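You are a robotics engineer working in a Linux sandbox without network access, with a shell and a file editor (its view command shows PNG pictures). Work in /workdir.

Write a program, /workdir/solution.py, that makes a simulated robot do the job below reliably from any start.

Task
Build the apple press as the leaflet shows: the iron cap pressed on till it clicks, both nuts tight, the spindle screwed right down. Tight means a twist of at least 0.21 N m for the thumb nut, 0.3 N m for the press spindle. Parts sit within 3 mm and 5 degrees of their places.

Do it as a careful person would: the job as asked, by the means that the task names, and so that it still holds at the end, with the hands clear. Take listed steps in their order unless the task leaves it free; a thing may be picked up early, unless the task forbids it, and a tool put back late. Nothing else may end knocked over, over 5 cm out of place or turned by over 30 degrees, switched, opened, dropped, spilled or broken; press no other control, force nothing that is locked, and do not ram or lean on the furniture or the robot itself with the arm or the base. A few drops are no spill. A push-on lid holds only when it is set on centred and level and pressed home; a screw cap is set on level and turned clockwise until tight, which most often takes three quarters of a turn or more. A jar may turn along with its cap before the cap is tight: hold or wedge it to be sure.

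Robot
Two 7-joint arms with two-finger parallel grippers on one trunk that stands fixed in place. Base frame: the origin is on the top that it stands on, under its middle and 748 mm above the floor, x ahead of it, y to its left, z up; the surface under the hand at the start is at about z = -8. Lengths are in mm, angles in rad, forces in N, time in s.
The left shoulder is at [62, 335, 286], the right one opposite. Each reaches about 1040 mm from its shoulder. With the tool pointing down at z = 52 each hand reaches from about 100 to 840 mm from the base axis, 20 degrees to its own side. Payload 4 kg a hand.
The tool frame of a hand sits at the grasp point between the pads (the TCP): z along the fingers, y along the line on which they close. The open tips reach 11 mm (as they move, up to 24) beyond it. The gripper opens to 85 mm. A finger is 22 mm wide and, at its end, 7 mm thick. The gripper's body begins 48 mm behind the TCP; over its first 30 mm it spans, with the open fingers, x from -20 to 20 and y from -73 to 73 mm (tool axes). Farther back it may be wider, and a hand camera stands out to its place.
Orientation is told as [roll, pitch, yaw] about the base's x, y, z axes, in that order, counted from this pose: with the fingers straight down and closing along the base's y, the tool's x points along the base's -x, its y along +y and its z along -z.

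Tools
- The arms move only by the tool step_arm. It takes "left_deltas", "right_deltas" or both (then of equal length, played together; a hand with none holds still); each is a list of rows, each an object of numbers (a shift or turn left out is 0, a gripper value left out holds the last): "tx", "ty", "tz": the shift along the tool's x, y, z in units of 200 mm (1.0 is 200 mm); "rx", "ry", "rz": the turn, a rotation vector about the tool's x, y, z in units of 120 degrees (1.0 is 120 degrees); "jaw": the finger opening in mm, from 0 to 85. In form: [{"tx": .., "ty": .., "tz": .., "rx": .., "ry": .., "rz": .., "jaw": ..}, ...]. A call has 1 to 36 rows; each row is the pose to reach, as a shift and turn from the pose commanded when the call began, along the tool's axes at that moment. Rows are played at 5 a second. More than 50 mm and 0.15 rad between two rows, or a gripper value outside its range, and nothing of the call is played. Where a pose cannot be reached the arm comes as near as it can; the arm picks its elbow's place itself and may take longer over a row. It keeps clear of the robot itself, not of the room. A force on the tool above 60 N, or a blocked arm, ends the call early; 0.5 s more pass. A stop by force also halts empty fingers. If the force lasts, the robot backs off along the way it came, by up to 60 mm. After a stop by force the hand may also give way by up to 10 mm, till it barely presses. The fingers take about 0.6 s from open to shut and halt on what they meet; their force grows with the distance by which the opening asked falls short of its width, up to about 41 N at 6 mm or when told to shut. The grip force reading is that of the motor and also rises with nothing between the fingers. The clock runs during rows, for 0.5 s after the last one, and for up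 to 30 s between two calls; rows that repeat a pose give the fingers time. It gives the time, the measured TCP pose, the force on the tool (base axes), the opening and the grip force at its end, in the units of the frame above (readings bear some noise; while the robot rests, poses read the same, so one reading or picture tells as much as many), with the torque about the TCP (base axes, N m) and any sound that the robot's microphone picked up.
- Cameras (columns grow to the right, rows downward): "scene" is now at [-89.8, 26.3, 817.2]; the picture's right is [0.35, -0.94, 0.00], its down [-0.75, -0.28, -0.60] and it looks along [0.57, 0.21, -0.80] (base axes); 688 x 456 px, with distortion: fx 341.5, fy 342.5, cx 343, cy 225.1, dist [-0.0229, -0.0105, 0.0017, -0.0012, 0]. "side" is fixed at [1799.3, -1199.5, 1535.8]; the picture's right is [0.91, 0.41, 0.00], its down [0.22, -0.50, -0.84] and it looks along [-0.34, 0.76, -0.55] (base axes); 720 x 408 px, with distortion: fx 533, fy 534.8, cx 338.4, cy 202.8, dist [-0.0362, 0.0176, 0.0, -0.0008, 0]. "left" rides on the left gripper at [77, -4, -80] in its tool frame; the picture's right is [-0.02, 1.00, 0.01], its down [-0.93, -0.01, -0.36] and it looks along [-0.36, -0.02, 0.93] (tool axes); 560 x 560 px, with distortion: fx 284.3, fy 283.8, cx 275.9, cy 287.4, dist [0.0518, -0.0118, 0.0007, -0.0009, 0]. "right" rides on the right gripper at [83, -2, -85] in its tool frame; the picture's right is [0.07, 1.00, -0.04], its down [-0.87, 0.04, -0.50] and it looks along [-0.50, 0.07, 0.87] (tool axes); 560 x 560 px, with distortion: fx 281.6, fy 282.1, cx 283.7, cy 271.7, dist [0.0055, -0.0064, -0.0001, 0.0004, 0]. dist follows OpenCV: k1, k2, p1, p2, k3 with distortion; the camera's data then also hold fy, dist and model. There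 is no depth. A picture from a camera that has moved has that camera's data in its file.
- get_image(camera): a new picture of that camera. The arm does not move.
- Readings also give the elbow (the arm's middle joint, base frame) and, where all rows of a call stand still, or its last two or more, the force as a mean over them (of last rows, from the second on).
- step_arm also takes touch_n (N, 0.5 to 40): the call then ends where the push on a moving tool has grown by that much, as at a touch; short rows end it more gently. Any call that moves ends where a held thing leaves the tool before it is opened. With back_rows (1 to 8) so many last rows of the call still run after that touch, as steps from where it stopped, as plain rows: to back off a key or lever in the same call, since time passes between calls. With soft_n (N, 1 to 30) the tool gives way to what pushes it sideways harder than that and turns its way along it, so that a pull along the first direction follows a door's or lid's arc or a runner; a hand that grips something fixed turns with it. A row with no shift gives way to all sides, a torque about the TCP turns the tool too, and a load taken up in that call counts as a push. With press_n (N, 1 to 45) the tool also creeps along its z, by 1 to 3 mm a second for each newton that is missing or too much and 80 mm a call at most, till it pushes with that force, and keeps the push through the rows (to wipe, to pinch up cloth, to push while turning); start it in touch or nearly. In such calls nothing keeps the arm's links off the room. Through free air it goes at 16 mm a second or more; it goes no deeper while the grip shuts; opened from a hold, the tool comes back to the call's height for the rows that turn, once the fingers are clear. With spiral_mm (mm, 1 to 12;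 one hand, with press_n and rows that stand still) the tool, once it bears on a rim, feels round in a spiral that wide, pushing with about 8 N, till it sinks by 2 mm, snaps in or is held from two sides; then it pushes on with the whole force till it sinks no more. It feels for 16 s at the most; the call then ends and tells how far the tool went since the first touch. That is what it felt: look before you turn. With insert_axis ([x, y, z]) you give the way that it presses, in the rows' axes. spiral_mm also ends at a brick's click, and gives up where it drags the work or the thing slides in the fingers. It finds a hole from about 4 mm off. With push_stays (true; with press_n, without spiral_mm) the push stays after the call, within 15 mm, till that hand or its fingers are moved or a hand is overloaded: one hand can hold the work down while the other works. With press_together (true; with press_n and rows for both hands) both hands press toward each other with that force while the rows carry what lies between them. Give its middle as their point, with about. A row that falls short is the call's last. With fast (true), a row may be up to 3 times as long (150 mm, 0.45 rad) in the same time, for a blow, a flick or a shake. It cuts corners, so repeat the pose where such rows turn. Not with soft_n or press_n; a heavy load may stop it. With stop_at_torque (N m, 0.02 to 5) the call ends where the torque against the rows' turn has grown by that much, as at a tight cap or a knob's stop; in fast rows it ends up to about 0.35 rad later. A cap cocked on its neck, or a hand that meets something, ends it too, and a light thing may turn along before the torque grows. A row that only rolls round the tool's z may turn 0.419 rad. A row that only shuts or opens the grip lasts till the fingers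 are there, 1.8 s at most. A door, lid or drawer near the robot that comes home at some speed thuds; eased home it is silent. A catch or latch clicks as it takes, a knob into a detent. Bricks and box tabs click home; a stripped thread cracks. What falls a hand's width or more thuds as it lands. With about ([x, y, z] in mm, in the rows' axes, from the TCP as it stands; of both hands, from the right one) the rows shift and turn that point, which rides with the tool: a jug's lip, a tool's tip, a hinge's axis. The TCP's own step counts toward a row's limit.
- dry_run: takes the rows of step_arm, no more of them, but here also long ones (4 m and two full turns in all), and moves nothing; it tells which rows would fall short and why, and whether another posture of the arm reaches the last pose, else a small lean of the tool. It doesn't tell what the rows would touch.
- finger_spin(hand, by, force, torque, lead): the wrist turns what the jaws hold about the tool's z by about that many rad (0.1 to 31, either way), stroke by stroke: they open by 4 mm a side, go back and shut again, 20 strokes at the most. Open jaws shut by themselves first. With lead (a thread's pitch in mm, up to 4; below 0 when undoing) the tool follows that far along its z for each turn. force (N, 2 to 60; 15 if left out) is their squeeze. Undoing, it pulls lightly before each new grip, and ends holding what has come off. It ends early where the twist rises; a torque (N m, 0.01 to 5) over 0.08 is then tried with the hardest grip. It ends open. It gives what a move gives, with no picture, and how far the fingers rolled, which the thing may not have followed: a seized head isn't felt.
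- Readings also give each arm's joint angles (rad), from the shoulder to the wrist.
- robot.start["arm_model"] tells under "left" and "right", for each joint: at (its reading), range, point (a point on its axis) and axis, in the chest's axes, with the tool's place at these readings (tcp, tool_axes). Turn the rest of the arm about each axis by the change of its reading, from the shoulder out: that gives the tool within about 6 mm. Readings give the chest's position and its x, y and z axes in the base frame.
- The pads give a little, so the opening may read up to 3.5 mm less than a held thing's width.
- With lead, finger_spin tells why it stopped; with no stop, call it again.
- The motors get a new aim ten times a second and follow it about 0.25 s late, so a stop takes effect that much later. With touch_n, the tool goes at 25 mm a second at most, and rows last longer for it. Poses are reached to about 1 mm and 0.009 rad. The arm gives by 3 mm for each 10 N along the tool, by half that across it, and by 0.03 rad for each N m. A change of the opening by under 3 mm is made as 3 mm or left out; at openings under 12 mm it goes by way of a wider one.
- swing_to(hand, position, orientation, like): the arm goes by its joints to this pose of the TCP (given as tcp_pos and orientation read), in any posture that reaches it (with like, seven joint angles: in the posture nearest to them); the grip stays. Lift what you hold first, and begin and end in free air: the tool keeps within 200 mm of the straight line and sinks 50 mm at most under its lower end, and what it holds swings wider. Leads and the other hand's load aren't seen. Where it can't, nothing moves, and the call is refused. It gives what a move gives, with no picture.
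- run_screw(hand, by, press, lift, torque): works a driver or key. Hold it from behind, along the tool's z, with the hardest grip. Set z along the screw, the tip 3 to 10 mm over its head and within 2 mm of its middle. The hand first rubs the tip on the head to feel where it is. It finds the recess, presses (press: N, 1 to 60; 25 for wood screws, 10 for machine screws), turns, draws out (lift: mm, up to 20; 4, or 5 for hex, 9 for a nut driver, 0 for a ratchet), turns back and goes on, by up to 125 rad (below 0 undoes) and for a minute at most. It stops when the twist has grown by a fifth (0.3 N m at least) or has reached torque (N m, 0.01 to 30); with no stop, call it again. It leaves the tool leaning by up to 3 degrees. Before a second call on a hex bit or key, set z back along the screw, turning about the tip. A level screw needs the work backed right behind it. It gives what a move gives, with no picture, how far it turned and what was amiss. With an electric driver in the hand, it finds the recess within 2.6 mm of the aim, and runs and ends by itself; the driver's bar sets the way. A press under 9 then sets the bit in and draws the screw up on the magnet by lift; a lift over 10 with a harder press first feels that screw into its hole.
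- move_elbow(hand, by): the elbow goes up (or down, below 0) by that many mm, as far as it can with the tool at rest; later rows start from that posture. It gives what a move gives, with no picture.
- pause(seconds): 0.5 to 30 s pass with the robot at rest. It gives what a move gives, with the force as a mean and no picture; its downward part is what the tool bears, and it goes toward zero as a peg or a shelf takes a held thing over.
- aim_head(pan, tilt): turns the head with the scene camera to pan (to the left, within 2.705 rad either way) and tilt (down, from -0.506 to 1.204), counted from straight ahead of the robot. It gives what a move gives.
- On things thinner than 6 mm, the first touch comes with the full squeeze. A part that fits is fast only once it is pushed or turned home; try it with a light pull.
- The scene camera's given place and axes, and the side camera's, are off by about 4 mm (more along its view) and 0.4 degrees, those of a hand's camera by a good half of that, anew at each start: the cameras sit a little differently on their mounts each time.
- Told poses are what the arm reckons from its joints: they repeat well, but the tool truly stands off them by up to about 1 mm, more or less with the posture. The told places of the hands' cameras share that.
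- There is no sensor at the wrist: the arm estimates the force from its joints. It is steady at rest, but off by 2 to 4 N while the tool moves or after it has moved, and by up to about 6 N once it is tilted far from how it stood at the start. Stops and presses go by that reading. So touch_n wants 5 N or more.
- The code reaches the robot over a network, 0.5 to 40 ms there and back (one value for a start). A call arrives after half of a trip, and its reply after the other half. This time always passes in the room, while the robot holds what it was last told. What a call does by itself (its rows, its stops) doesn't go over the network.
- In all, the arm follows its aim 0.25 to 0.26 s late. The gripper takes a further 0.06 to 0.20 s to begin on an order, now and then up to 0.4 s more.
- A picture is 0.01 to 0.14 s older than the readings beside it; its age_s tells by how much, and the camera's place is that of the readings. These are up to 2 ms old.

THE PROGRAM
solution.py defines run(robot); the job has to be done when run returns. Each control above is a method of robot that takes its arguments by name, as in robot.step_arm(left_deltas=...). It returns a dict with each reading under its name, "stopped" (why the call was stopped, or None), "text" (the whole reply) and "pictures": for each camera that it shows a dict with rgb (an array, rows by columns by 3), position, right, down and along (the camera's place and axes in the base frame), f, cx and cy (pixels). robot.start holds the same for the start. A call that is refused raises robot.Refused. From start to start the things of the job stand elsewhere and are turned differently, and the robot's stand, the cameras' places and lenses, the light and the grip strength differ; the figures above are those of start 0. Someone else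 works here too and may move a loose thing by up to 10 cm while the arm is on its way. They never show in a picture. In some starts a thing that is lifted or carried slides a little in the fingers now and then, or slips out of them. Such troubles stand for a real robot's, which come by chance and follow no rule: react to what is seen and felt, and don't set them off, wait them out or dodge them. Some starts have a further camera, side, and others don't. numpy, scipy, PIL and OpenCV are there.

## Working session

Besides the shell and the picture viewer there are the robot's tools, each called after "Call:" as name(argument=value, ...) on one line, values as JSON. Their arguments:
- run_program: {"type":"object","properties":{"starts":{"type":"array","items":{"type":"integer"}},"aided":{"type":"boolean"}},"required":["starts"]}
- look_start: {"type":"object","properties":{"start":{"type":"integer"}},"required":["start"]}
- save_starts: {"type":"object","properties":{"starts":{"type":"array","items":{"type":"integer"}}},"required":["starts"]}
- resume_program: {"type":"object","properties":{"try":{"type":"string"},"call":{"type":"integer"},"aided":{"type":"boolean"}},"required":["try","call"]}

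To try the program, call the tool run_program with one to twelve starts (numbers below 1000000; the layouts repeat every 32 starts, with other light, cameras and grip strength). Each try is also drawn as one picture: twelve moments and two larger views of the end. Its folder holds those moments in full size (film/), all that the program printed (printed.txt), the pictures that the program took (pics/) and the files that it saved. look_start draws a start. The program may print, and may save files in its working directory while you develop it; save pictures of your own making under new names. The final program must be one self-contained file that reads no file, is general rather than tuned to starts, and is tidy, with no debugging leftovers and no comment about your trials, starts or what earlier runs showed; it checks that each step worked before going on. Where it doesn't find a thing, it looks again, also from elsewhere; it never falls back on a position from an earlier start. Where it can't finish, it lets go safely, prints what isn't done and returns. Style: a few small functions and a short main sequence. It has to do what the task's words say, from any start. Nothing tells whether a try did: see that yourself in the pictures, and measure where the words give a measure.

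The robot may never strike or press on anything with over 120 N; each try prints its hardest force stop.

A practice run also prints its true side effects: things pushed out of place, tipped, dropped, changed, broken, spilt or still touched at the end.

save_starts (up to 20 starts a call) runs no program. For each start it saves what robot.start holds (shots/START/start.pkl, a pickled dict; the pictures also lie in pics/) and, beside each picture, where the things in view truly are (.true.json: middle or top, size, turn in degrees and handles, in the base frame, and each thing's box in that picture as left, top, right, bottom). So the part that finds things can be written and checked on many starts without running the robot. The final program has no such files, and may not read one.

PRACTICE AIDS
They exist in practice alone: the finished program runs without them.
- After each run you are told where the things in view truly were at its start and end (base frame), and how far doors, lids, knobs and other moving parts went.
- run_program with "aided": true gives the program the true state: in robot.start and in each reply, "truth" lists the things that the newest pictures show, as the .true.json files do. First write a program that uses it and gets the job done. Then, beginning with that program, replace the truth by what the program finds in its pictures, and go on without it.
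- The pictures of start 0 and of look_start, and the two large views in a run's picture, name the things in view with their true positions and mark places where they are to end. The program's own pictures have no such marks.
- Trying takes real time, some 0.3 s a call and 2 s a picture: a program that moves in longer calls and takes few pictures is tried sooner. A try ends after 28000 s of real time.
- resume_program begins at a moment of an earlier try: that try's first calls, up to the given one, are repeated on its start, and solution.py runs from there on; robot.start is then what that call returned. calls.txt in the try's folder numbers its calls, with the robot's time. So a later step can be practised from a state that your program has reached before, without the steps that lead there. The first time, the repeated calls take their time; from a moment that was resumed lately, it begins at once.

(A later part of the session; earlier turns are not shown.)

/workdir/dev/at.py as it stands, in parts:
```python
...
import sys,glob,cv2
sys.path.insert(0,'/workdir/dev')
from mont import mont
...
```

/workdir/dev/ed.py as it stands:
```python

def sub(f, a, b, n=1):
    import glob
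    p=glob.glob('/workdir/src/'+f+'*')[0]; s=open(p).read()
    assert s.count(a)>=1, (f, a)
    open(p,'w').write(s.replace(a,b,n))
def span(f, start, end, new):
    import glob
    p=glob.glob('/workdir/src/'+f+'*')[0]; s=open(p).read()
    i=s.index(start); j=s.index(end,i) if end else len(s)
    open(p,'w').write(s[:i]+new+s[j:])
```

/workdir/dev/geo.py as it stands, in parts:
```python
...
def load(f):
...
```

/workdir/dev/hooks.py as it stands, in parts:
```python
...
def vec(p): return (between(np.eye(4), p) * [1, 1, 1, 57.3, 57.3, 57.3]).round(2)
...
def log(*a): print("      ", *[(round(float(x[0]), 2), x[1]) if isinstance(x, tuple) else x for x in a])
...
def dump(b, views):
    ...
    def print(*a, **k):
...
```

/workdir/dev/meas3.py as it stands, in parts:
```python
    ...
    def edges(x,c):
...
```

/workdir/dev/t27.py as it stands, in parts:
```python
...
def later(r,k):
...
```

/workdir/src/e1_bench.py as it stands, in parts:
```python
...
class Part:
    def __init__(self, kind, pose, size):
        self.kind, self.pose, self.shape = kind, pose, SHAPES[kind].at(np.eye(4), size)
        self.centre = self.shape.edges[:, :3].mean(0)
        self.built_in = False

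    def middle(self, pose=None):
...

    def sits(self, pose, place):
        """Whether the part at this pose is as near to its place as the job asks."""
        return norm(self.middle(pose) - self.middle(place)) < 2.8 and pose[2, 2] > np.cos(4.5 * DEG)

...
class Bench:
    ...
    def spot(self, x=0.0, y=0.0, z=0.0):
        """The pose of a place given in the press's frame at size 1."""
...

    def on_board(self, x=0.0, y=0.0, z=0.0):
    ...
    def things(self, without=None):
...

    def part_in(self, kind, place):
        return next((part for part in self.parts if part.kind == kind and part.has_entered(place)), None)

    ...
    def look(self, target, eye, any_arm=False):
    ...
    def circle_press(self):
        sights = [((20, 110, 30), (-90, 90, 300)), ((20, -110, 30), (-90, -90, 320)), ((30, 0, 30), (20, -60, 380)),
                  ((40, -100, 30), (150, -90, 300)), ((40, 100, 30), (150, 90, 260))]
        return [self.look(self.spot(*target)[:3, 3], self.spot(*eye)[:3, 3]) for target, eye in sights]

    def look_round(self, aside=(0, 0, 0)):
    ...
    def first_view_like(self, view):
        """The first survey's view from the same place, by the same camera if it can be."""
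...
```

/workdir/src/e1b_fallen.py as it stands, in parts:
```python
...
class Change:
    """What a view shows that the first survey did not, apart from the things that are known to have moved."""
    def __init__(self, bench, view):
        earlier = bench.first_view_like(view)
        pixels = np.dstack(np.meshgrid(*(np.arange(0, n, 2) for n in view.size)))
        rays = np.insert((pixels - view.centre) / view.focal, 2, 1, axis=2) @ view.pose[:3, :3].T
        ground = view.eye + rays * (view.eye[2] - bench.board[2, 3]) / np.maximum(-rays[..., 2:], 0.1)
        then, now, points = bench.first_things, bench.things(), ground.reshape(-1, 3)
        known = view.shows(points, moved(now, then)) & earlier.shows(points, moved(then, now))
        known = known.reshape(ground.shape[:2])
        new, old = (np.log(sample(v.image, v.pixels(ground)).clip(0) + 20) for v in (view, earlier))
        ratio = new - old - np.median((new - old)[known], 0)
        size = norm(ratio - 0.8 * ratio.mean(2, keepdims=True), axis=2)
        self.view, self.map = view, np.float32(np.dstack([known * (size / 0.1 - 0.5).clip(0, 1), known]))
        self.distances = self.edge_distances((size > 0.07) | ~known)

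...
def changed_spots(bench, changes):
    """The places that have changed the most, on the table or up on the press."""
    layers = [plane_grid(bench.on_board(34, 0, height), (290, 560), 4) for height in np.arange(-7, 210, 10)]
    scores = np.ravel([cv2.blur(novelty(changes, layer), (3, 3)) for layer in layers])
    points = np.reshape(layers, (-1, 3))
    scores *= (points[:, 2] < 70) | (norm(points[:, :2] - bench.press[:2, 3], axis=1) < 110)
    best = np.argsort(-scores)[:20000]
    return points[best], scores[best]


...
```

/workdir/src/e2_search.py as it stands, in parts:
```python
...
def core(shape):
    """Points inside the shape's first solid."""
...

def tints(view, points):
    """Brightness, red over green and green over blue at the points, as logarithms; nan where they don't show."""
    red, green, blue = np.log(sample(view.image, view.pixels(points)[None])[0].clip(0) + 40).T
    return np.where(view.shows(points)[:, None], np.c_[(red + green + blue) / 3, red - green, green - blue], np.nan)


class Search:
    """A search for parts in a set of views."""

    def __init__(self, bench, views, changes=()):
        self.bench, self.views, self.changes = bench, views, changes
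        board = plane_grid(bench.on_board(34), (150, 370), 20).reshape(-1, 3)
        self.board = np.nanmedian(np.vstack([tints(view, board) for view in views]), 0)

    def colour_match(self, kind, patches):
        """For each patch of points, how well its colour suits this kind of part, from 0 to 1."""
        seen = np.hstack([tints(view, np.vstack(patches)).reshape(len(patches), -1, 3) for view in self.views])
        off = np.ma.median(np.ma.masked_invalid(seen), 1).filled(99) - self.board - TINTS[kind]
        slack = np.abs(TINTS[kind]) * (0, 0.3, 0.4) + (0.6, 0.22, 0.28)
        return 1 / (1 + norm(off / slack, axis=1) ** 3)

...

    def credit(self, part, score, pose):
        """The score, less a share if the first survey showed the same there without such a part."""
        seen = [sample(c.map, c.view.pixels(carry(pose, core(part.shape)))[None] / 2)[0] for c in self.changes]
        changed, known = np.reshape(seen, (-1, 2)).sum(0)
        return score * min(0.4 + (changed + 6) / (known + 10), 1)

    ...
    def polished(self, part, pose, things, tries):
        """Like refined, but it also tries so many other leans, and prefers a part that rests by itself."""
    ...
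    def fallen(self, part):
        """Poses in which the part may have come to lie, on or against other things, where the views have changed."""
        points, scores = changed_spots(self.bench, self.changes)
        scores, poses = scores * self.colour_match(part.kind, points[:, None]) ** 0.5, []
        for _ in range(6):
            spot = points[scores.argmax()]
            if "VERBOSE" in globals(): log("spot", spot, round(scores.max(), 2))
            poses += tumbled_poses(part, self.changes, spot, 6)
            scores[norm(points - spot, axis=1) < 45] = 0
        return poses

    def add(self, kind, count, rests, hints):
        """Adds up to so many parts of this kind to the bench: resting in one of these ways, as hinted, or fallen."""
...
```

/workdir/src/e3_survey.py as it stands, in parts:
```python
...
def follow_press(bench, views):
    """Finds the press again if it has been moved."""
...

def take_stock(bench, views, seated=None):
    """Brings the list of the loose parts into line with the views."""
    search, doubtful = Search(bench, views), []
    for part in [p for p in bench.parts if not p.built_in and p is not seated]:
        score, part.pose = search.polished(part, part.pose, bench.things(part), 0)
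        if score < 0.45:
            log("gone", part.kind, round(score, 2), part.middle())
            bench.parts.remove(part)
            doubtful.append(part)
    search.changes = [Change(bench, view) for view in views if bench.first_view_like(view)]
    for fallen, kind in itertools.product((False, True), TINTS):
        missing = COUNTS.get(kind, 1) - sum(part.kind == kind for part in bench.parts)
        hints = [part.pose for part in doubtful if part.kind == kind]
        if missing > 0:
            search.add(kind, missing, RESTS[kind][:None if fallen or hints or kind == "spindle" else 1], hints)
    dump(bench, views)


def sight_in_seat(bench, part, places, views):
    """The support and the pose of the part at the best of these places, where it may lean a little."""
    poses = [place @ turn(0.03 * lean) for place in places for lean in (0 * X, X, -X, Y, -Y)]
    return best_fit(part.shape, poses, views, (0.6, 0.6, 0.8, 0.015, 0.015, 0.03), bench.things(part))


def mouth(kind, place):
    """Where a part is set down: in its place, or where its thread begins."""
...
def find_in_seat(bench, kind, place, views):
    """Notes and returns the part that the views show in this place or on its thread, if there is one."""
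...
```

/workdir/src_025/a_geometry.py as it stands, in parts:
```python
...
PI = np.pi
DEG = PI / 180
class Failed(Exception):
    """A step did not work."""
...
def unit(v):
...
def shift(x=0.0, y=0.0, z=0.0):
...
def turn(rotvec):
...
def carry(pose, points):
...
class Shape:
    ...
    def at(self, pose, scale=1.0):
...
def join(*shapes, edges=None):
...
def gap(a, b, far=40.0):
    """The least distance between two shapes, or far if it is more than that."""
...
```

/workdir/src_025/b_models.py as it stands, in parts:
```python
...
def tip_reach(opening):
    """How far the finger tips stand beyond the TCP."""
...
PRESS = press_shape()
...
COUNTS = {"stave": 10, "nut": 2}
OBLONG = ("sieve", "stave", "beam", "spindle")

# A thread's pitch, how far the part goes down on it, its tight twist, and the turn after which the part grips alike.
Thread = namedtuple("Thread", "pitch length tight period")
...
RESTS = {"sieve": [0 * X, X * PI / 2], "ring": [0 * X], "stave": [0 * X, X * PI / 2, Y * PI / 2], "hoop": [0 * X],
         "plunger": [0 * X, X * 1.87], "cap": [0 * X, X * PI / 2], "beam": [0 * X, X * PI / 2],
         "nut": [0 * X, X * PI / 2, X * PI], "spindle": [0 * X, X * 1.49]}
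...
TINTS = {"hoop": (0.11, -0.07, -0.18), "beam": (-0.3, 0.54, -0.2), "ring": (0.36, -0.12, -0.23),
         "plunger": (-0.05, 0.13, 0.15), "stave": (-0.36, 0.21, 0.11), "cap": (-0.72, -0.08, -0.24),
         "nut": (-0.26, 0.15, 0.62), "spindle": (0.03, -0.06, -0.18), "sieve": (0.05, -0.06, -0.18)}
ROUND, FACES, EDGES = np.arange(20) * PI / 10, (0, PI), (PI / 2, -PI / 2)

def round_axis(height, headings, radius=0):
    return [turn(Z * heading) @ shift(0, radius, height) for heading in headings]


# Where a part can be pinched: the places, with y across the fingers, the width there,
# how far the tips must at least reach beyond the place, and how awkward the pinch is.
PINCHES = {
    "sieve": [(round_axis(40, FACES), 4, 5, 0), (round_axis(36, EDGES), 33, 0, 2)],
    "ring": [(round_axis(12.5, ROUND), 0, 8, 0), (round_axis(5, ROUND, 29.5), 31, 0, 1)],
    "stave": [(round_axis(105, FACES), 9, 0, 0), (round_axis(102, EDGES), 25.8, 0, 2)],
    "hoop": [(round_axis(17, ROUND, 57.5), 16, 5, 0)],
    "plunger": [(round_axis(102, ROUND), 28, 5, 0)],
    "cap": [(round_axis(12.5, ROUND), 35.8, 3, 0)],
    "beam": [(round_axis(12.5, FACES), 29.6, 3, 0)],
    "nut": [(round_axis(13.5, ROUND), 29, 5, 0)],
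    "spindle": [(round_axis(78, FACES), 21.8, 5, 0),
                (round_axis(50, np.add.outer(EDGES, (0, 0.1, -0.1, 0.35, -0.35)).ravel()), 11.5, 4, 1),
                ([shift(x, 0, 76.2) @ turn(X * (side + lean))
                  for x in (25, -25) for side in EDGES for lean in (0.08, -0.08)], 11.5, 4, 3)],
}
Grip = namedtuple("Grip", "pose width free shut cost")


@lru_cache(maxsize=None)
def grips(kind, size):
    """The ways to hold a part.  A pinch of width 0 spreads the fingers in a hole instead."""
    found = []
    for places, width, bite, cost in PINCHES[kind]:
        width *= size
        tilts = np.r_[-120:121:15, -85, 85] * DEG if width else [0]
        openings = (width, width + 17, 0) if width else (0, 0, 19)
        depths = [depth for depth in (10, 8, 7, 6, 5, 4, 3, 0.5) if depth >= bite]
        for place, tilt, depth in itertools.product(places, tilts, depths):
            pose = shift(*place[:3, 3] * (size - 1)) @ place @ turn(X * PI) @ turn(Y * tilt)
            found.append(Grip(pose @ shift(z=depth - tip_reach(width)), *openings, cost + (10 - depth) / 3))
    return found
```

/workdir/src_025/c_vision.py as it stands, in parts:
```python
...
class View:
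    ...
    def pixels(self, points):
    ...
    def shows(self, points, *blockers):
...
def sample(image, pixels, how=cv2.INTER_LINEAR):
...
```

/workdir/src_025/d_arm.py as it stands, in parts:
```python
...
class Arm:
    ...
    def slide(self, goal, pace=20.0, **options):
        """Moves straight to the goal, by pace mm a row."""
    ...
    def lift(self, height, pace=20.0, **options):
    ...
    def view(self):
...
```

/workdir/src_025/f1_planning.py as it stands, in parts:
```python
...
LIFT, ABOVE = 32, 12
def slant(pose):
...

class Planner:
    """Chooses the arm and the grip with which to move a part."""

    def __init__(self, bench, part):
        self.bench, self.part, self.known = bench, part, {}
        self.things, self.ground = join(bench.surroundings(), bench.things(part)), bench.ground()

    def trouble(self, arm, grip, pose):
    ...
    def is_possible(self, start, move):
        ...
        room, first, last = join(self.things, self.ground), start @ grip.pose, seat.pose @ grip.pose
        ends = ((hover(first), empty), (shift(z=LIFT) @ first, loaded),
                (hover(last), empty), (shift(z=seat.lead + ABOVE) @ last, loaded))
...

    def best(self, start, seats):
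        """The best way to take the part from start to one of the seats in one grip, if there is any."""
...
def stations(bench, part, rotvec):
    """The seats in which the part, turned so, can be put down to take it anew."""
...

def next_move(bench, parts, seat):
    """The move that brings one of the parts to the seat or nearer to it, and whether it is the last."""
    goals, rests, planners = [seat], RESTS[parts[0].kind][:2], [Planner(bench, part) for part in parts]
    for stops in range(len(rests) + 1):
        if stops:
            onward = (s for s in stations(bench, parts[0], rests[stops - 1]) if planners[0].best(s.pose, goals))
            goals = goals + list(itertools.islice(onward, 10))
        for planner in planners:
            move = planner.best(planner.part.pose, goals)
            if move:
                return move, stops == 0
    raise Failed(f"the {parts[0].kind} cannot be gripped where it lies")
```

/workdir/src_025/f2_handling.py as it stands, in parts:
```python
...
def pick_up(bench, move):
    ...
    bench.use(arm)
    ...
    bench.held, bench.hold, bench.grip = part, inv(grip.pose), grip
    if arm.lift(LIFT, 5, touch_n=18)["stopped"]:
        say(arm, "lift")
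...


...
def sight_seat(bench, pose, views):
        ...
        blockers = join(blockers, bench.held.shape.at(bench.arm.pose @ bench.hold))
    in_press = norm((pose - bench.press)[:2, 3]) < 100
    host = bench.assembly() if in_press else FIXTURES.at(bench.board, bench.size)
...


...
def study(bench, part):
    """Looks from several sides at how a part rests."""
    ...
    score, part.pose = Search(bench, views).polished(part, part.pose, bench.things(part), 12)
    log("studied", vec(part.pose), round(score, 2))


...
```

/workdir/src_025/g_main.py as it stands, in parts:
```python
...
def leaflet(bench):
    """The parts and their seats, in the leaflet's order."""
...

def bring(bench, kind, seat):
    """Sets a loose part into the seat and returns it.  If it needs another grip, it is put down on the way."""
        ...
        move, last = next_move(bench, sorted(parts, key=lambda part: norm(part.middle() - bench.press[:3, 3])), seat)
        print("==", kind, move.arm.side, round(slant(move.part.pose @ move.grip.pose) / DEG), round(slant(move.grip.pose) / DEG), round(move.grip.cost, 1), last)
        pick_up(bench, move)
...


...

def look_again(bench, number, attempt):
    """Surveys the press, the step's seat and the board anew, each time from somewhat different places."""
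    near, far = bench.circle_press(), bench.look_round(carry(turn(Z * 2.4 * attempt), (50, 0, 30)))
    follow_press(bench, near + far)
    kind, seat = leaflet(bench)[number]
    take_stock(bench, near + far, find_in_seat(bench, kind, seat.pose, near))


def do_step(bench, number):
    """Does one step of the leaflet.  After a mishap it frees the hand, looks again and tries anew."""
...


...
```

View /workdir/view/a.png

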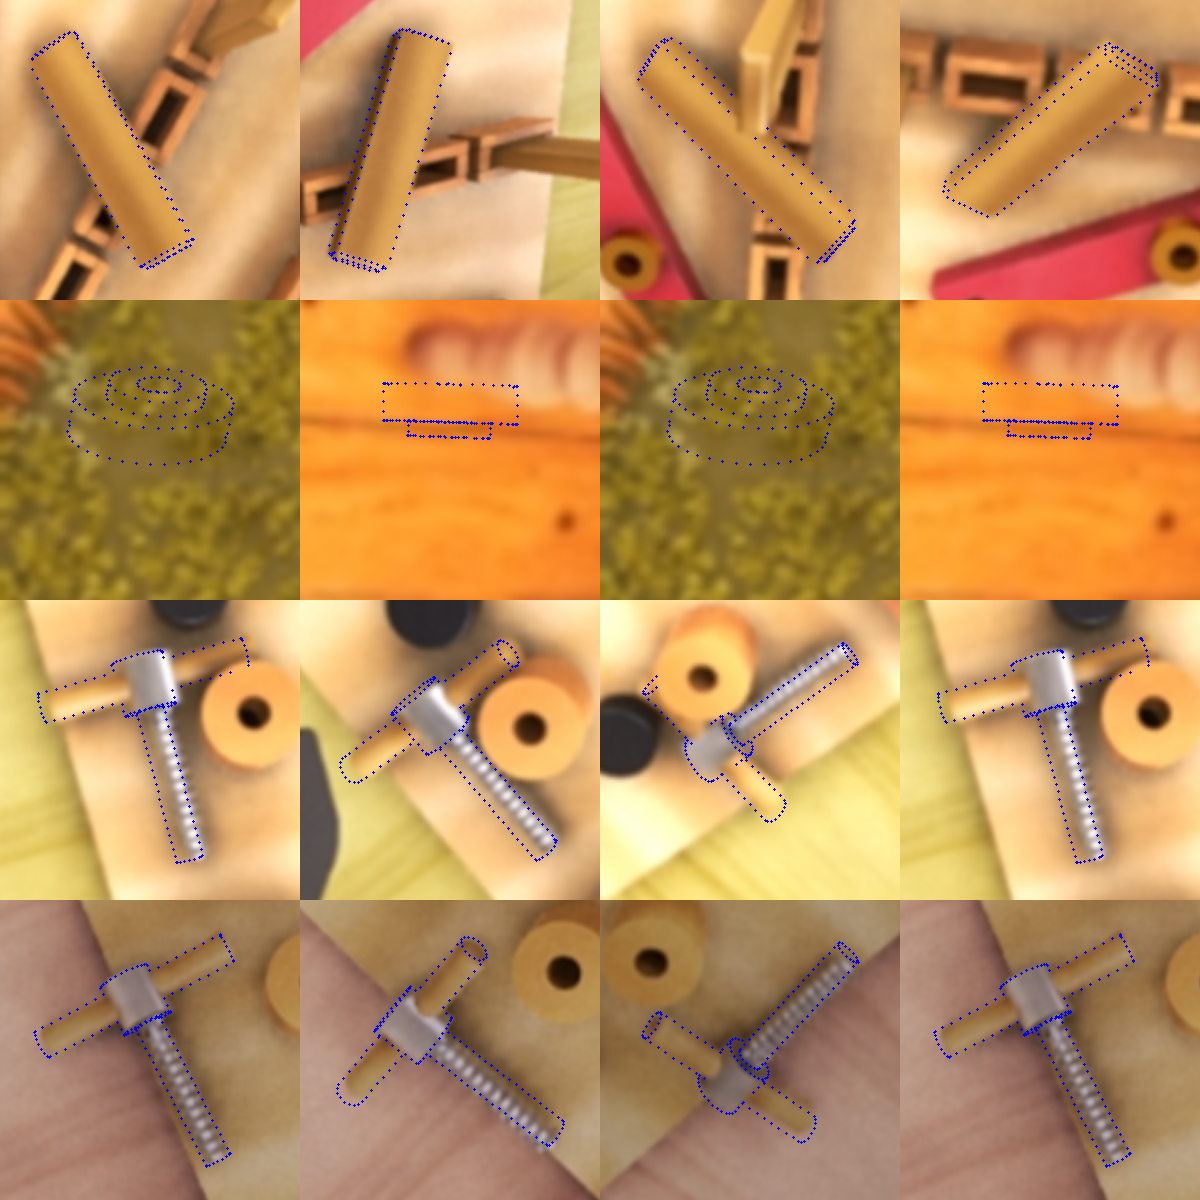

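```bash
cd /workdir && cat > /tmp/e5.py <<'EOF'
import sys; sys.path.insert(0,'/workdir/dev')
from ed import *
# colours: per view, and only where nothing known is in the way
span('e2_','def tints(','class Search','''def tints(view, points, blockers=None):
    """Brightness, red over green and green over blue at the points, as logarithms; masked where they don't show."""
    red, green, blue = np.log(sample(view.image, view.pixels(points)[None])[0].clip(0) + 40).T
    hidden = np.repeat(~view.shows(points, blockers), 3)
    return np.ma.array(np.c_[(red + green + blue) / 3, red - green, green - blue], mask=hidden)


''')
sub('e2_','np.nanmedian(np.vstack([tints(view, board) for view in views]), 0)','np.ma.median(np.ma.vstack([tints(view, board) for view in views]), 0)')
span('e2_','    def colour_match(','    def credit(','''    def colour_match(self, part, patches):
        """For each patch of points, how well its colour suits the part, from 0 to 1."""
        points, others = np.vstack(patches), self.bench.things(part)
        seen = np.ma.array([tints(view, points, others) for view in self.views])
        off = np.ma.median(seen.reshape(len(seen), len(patches), -1, 3), 2) - self.board - TINTS[part.kind]
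        slack = np.abs(TINTS[part.kind]) * (0, 0.3, 0.4) + (0.6, 0.22, 0.28)
        return np.ma.median(1 / (1 + ((off / slack) ** 2).sum(2) ** 1.5), 0).filled(0)

    def likeness(self, part, poses):
        return self.colour_match(part, [carry(pose, core(part.shape)) for pose in poses])

''')
sub('e2_','self.colour_match(part.kind, points[:, None])','self.colour_match(part, points[:, None])')
sub('e2_','''            if "VERBOSE" in globals(): log("spot", spot, round(scores.max(), 2))
''','')
sub('e1b','ratio = new - old - np.median((new - old)[known], 0)','ratio = cv2.GaussianBlur(new - old, (0, 0), 1) - np.median((new - old)[known], 0)')
sub('e1b','[:20000]','[:12000]')
sub('e1_','self.look(self.spot(*target)[:3, 3], self.spot(*eye)[:3, 3])','self.look(self.on_board(*target)[:3, 3], self.on_board(*eye)[:3, 3])')
sub('e1_','        self.built_in = False\n','        self.built_in, self.studied = False, False\n')
sub('e1_','''    def sits(self''','''    def reversed(self):
        """The part's pose, end for end."""
        return self.pose @ shift(z=self.shape.edges[:, 2].max()) @ turn(X * PI)

    def sits(self''')
sub('e1_','''    def part_in(self''','''    def off_press(self, point):
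        return norm(point[:2] - self.press[:2, 3])

    def part_in(self''')
sub('f2','in_press = norm((pose - bench.press)[:2, 3]) < 100','in_press = bench.off_press(pose[:3, 3]) < 110')

span('e3','def take_stock(','def sight_in_seat(','''def take_stock(bench, views, lost="hoop", seated=None):
    """Brings the list of the loose parts into line with the views; it looks first for the kind that may be lost."""
    search, doubtful = Search(bench, views), []
    for part in [p for p in bench.parts if not p.built_in and p is not seated]:
        (score, part.pose), part.studied = search.polished(part, part.pose, bench.things(part), 0), False
        if score < 0.45:
            log("gone", part.kind, round(score, 2), part.middle())
            bench.parts.remove(part)
            doubtful.append(part)
    search.changes = [Change(bench, view) for view in views if bench.first_view_like(view)]
    for fallen, kind in itertools.product((False, True), sorted(TINTS, key=lambda kind: kind != lost)):
        missing = COUNTS.get(kind, 1) - sum(part.kind == kind for part in bench.parts)
        hints = [part.pose for part in doubtful if part.kind == kind]
        if missing > 0:
            search.add(kind, missing, RESTS[kind][:None if fallen or hints or kind == "spindle" else 1], hints)
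    if not bench.first_views:
        bench.first_views, bench.first_things = views, bench.things()
    dump(bench, views)


''')
span('g_','def look_again(','def do_step(','''def look_again(bench, number, attempt):
    """Surveys the press, the step's seat and the board anew; every other time from different places."""
    near, far = bench.circle_press(), bench.look_round(attempt % 2 * carry(turn(Z * 1.2 * attempt), (50, 0, 30)))
    follow_press(bench, near + far)
    kind, seat = leaflet(bench)[number]
    take_stock(bench, near + far, kind, find_in_seat(bench, kind, seat.pose, near))


''')

# grips
span('b_','def round_axis(',None,'''def round_axis(height, headings, radius=0):
    return [turn(Z * heading) @ shift(0, radius, height) for heading in headings]


# Where a part can be pinched: the places, with y across the fingers, the width there,
# how far the tips must at least reach beyond the place, and how awkward the pinch is.
PINCHES = {
    "sieve": [(round_axis(40, FACES), 4, 5, 0), (round_axis(36, EDGES), 33, -10, 2),
              (round_axis(27, EDGES), 33, -10, 2.3), (round_axis(10, EDGES), 33, 0, 4),
              ([shift(z=22) @ turn(X * side) for side in EDGES], 44, 0, 5)],
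    "ring": [(round_axis(12.5, ROUND), 0, 8, 0), (round_axis(5, ROUND, 29.5), 31, 0, 1)],
    "stave": [(round_axis(105, FACES), 9, 0, 0), (round_axis(102, EDGES), 25.8, -7, 2),
              *((round_axis(z, FACES), 9, 0, 5 - z / 30) for z in (85, 70, 55)),
              *((round_axis(z, EDGES), 25.8, -7, 5 - z / 30) for z in (85, 70, 55))],
    "hoop": [(round_axis(17, ROUND, 57.5), 16, 5, 0)],
    "plunger": [(round_axis(102, ROUND), 28, 5, 0), (round_axis(70, ROUND), 28, 5, 1)],
    "cap": [(round_axis(12.5, ROUND), 35.8, 3, 0), (round_axis(7.3, ROUND), 35.8, 0, 2)],
    "beam": [(round_axis(12.5, FACES), 29.6, 3, 0),
             ([turn(Z * side) @ shift(x, 0, 10.5) for x in (25, -25) for side in FACES], 29.6, 3, 3),
             ([shift(x, 0, 7) @ turn(X * side) for x in (30, -30) for side in EDGES], 14, 5, 3)],
    "nut": [(round_axis(13.5, ROUND), 29, 5, 0), (round_axis(7, ROUND), 29, 0, 2)],
    "spindle": [(round_axis(78, FACES), 21.8, 5, 0),
                (round_axis(50, np.add.outer(EDGES, (0, 0.1, -0.1, 0.35, -0.35)).ravel()), 11.5, 4, 1),
                ([shift(x, 0, 76.2) @ turn(X * (side + lean))
                  for x in (25, -25) for side in EDGES for lean in (0.08, -0.08)], 11.5, 4, 3)],
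}
Grip = namedtuple("Grip", "pose width free shut cost")


def depths(tilt):
    """How far the tips may reach beyond the place; fingers that come aslant may take a flat thing by their corners."""
    sine, cosine = abs(np.sin(tilt)), abs(np.cos(tilt))
    return 10, 8, 7, 6, 5, 4, 3, 1.2, *((corner - 11 * cosine) / sine for corner in (3, 1.2) if 0.7 < sine < 0.99)


@lru_cache(maxsize=None)
def grips(kind, size):
    """The ways to hold a part.  A pinch of width 0 spreads the fingers in a hole instead."""
    found = []
    for places, width, bite, cost in PINCHES[kind]:
        width *= size
        tilts = np.r_[-165:181:15, -85, 85] * DEG if width else [0]
        openings = (width, width + 17, 0) if width else (0, 0, 19)
        for place, tilt in itertools.product(places, tilts):
            pose = shift(*place[:3, 3] * (size - 1)) @ place @ turn(X * PI) @ turn(Y * tilt)
            found += [Grip(pose @ shift(z=depth - tip_reach(width)), *openings, cost + (10 - depth) / 3)
                      for depth in depths(tilt) if depth >= bite]
    return found


''')
sub('b_','OBLONG = ("sieve", "stave", "beam", "spindle")\n','OBLONG = ("sieve", "stave", "beam", "spindle")\nREVERSIBLE = ("stave", "ring")\n')

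span('f1','def next_move(',None,'''def next_move(bench, parts, seat):
    """The move that brings one of the parts to the seat or nearer to it, and whether it is the last."""
    goals, rests, planners = [seat], RESTS[parts[0].kind], [Planner(bench, part) for part in parts]
    for stops in range(len(rests) + 1):
        if stops:
            onward = (s for s in stations(bench, parts[0], rests[stops - 1]) if planners[0].best(s.pose, goals))
            goals = goals + list(itertools.islice(onward, 10))
        for planner, part in zip(planners, parts):
            starts = (part.pose, part.reversed()) if part.kind in REVERSIBLE else [part.pose]
            for start in sorted(starts, key=lambda pose: -pose[2, 2]):
                if move := planner.best(start, goals):
                    part.pose = start
                    return move, stops == 0
    raise Failed(f"the {parts[0].kind} cannot be gripped where it lies")


''')
sub('f1','class Planner:','''def way_out(bench, part, pose):
    """The shift that draws the part out from under the press, so that it can be lifted."""
    away, press = unit((part.middle(pose) - bench.press[:3, 3]) * (1, 1, 0)), PRESS.at(bench.press, bench.size)
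    for length in range(0, 130, 15):
        if all(gap(part.shape.at(shift(*length * away + z * Z) @ pose), press) > -1 for z in (10, 20, LIFT)):
            return length * away * 1.2
    return 0 * away


class Planner:''')
sub('f1','(shift(z=LIFT) @ first, loaded)','(shift(*way_out(self.bench, self.part, start)[:2], LIFT) @ first, loaded)')
sub('f2','''    if arm.lift(LIFT, 5, touch_n=18)["stopped"]:''','''    if any(draw := way_out(bench, part, pose)):
        arm.slide(shift(*draw[:2], 4) @ arm.pose, 5, touch_n=12)
    if arm.lift(LIFT, 5, touch_n=18)["stopped"]:''')
sub('f2','''    log("studied", vec(part.pose), round(score, 2))
''','''    log("studied", part.middle().round(), part.pose[2, :3], round(score, 2))
    part.studied = True
    if score < 0.22:
        bench.refuted.append((part.kind, middle))
        raise Failed(f"the {part.kind} is not where it seemed to be")
''')
span('g_','def bring(','        print("=="','''def choices(bench, kind):
    """The loose parts of this kind, the handiest first.  One that has fallen into the press has to go first."""
    parts = [part for part in bench.parts if part.kind == kind and not part.built_in]
    if not parts:
        raise Failed(f"no loose {kind} is to be seen")
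    for part in parts:
        if not part.studied and (kind == "spindle" or part.pose[2, 2] < 0.97):
            study(bench, part)
    parts.sort(key=lambda part: (abs(part.pose[2, 2]) < 0.97, bench.off_press(part.middle())))
    return [part for part in parts if bench.off_press(part.middle()) < 90] or parts


def bring(bench, kind, seat):
    """Sets a loose part into the seat and returns it.  If it needs another grip, it is put down on the way."""
    parts = choices(bench, kind)
    for _ in range(5):
        move, last = next_move(bench, parts, seat)
''')
EOF
python3 /tmp/e5.py && cat > dev/t29.py <<'EOF'
# offline plan for fallen parts
from t27 import *
def one(a):
    r,k,step=a.split(':'); b,V=later(r,k); b.parts=[]
    for p in pickle.load(open(f'../runs/{r}/parts{k}.pkl','rb')): b.parts.append(Part(p[0],p[1],b.size)); b.parts[-1].built_in=p[2]
    kind,seat=leaflet(b)[int(step)]; out=[a]
    for p in [p for p in b.parts if p.kind==kind and p.pose[2,2]<0.97]:
        for n in range(5):
            t=time.process_time()
            try: m,last=next_move(b,[p],seat._replace(pose=mouth(kind,seat.pose)))
            except Failed as e: out.append(f'FAIL({time.process_time()-t:.0f}s)'); break
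            s0,s1=round(slant(m.part.pose@m.grip.pose)/DEG),round(slant(m.seat.pose@m.grip.pose)/DEG)
            out.append(f'{kind[:2]}{m.arm.side[0].upper()}{s0}/{s1}w{m.grip.width:.0f}c{m.grip.cost:.1f}'+('' if last else f'>{m.seat.pose[2,:3].round()}')+f'({time.process_time()-t:.0f}s)')
            b.arm=m.arm; p.pose=m.seat.pose
            if last: b.parts.remove(p); break
        out.append('|')
    return ' '.join(out)
for r in Pool(2).imap(one,sys.argv[1:]): print(r,flush=True)
EOF
cd dev && python3 t27.py 025_start50:2 025_start51:2 025_start52:2 025_start54:3 && timeout 280 python3 t29.py 025_start50:2:0 025_start51:2:8 025_start52:2:7 025_start54:3:10
```

```text
025_start50:2 n=19 79s
       gone spindle 0.36 [255.98 321.81   4.49]
       found nut 0.33 1.0 [608. 100.  10.] [-0.  0.  1.]
       found spindle 0.36 1.0 [256. 322.   4.] [-0.06  1.   -0.06]
       found sieve 0.7 1 [595.  83.  16.] [-0.    0.89 -0.45]
025_start51:2 n=19 73s
       gone spindle 0.28 [318.98 309.53  12.55]
       found stave 0.45 1 [ 723. -194.   26.] [-0.2   0.93 -0.32]
       found spindle 0.27 1.0 [319. 309.  13.] [-0.06  1.    0.08]
025_start52:2 n=19 69s
       gone spindle 0.43 [546.62 587.87  11.13]
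       found stave 0.66 1 [498. 330.  42.] [0.82 0.01 0.58]
       found spindle 0.43 1.0 [547. 588.  11.] [-0.06  0.99  0.08]
025_start54:3 n=19 104s
       gone spindle 0.32 [278.56 315.94  16.  ]
       found stave 0.49 1 [593. -60.  10.] [-0.  1.  0.]
       found spindle 0.32 1.0 [279. 316.  16.] [-0.06  1.    0.08]
       found stave 0.49 1 [ 805. -179.   10.] [-0.  1.  0.]
025_start50:2:0 FAIL(47s) |
025_start51:2:8 stR28/45w26c2.0>[0. 0. 1.](14s) stR0/0w9c0.0(0s) |
025_start52:2:7 stL30/5w9c3.2>[1. 0. 0.](174s) stL60/30w9c4.5(8s) |
025_start54:3:10 stR45/45w24c7.8>[0. 0. 1.](14s) stR15/15w8c0.0(1s) | stR45/45w24c7.6>[0. 0. 1.](11s) stR15/15w8c0.0(1s) |
```

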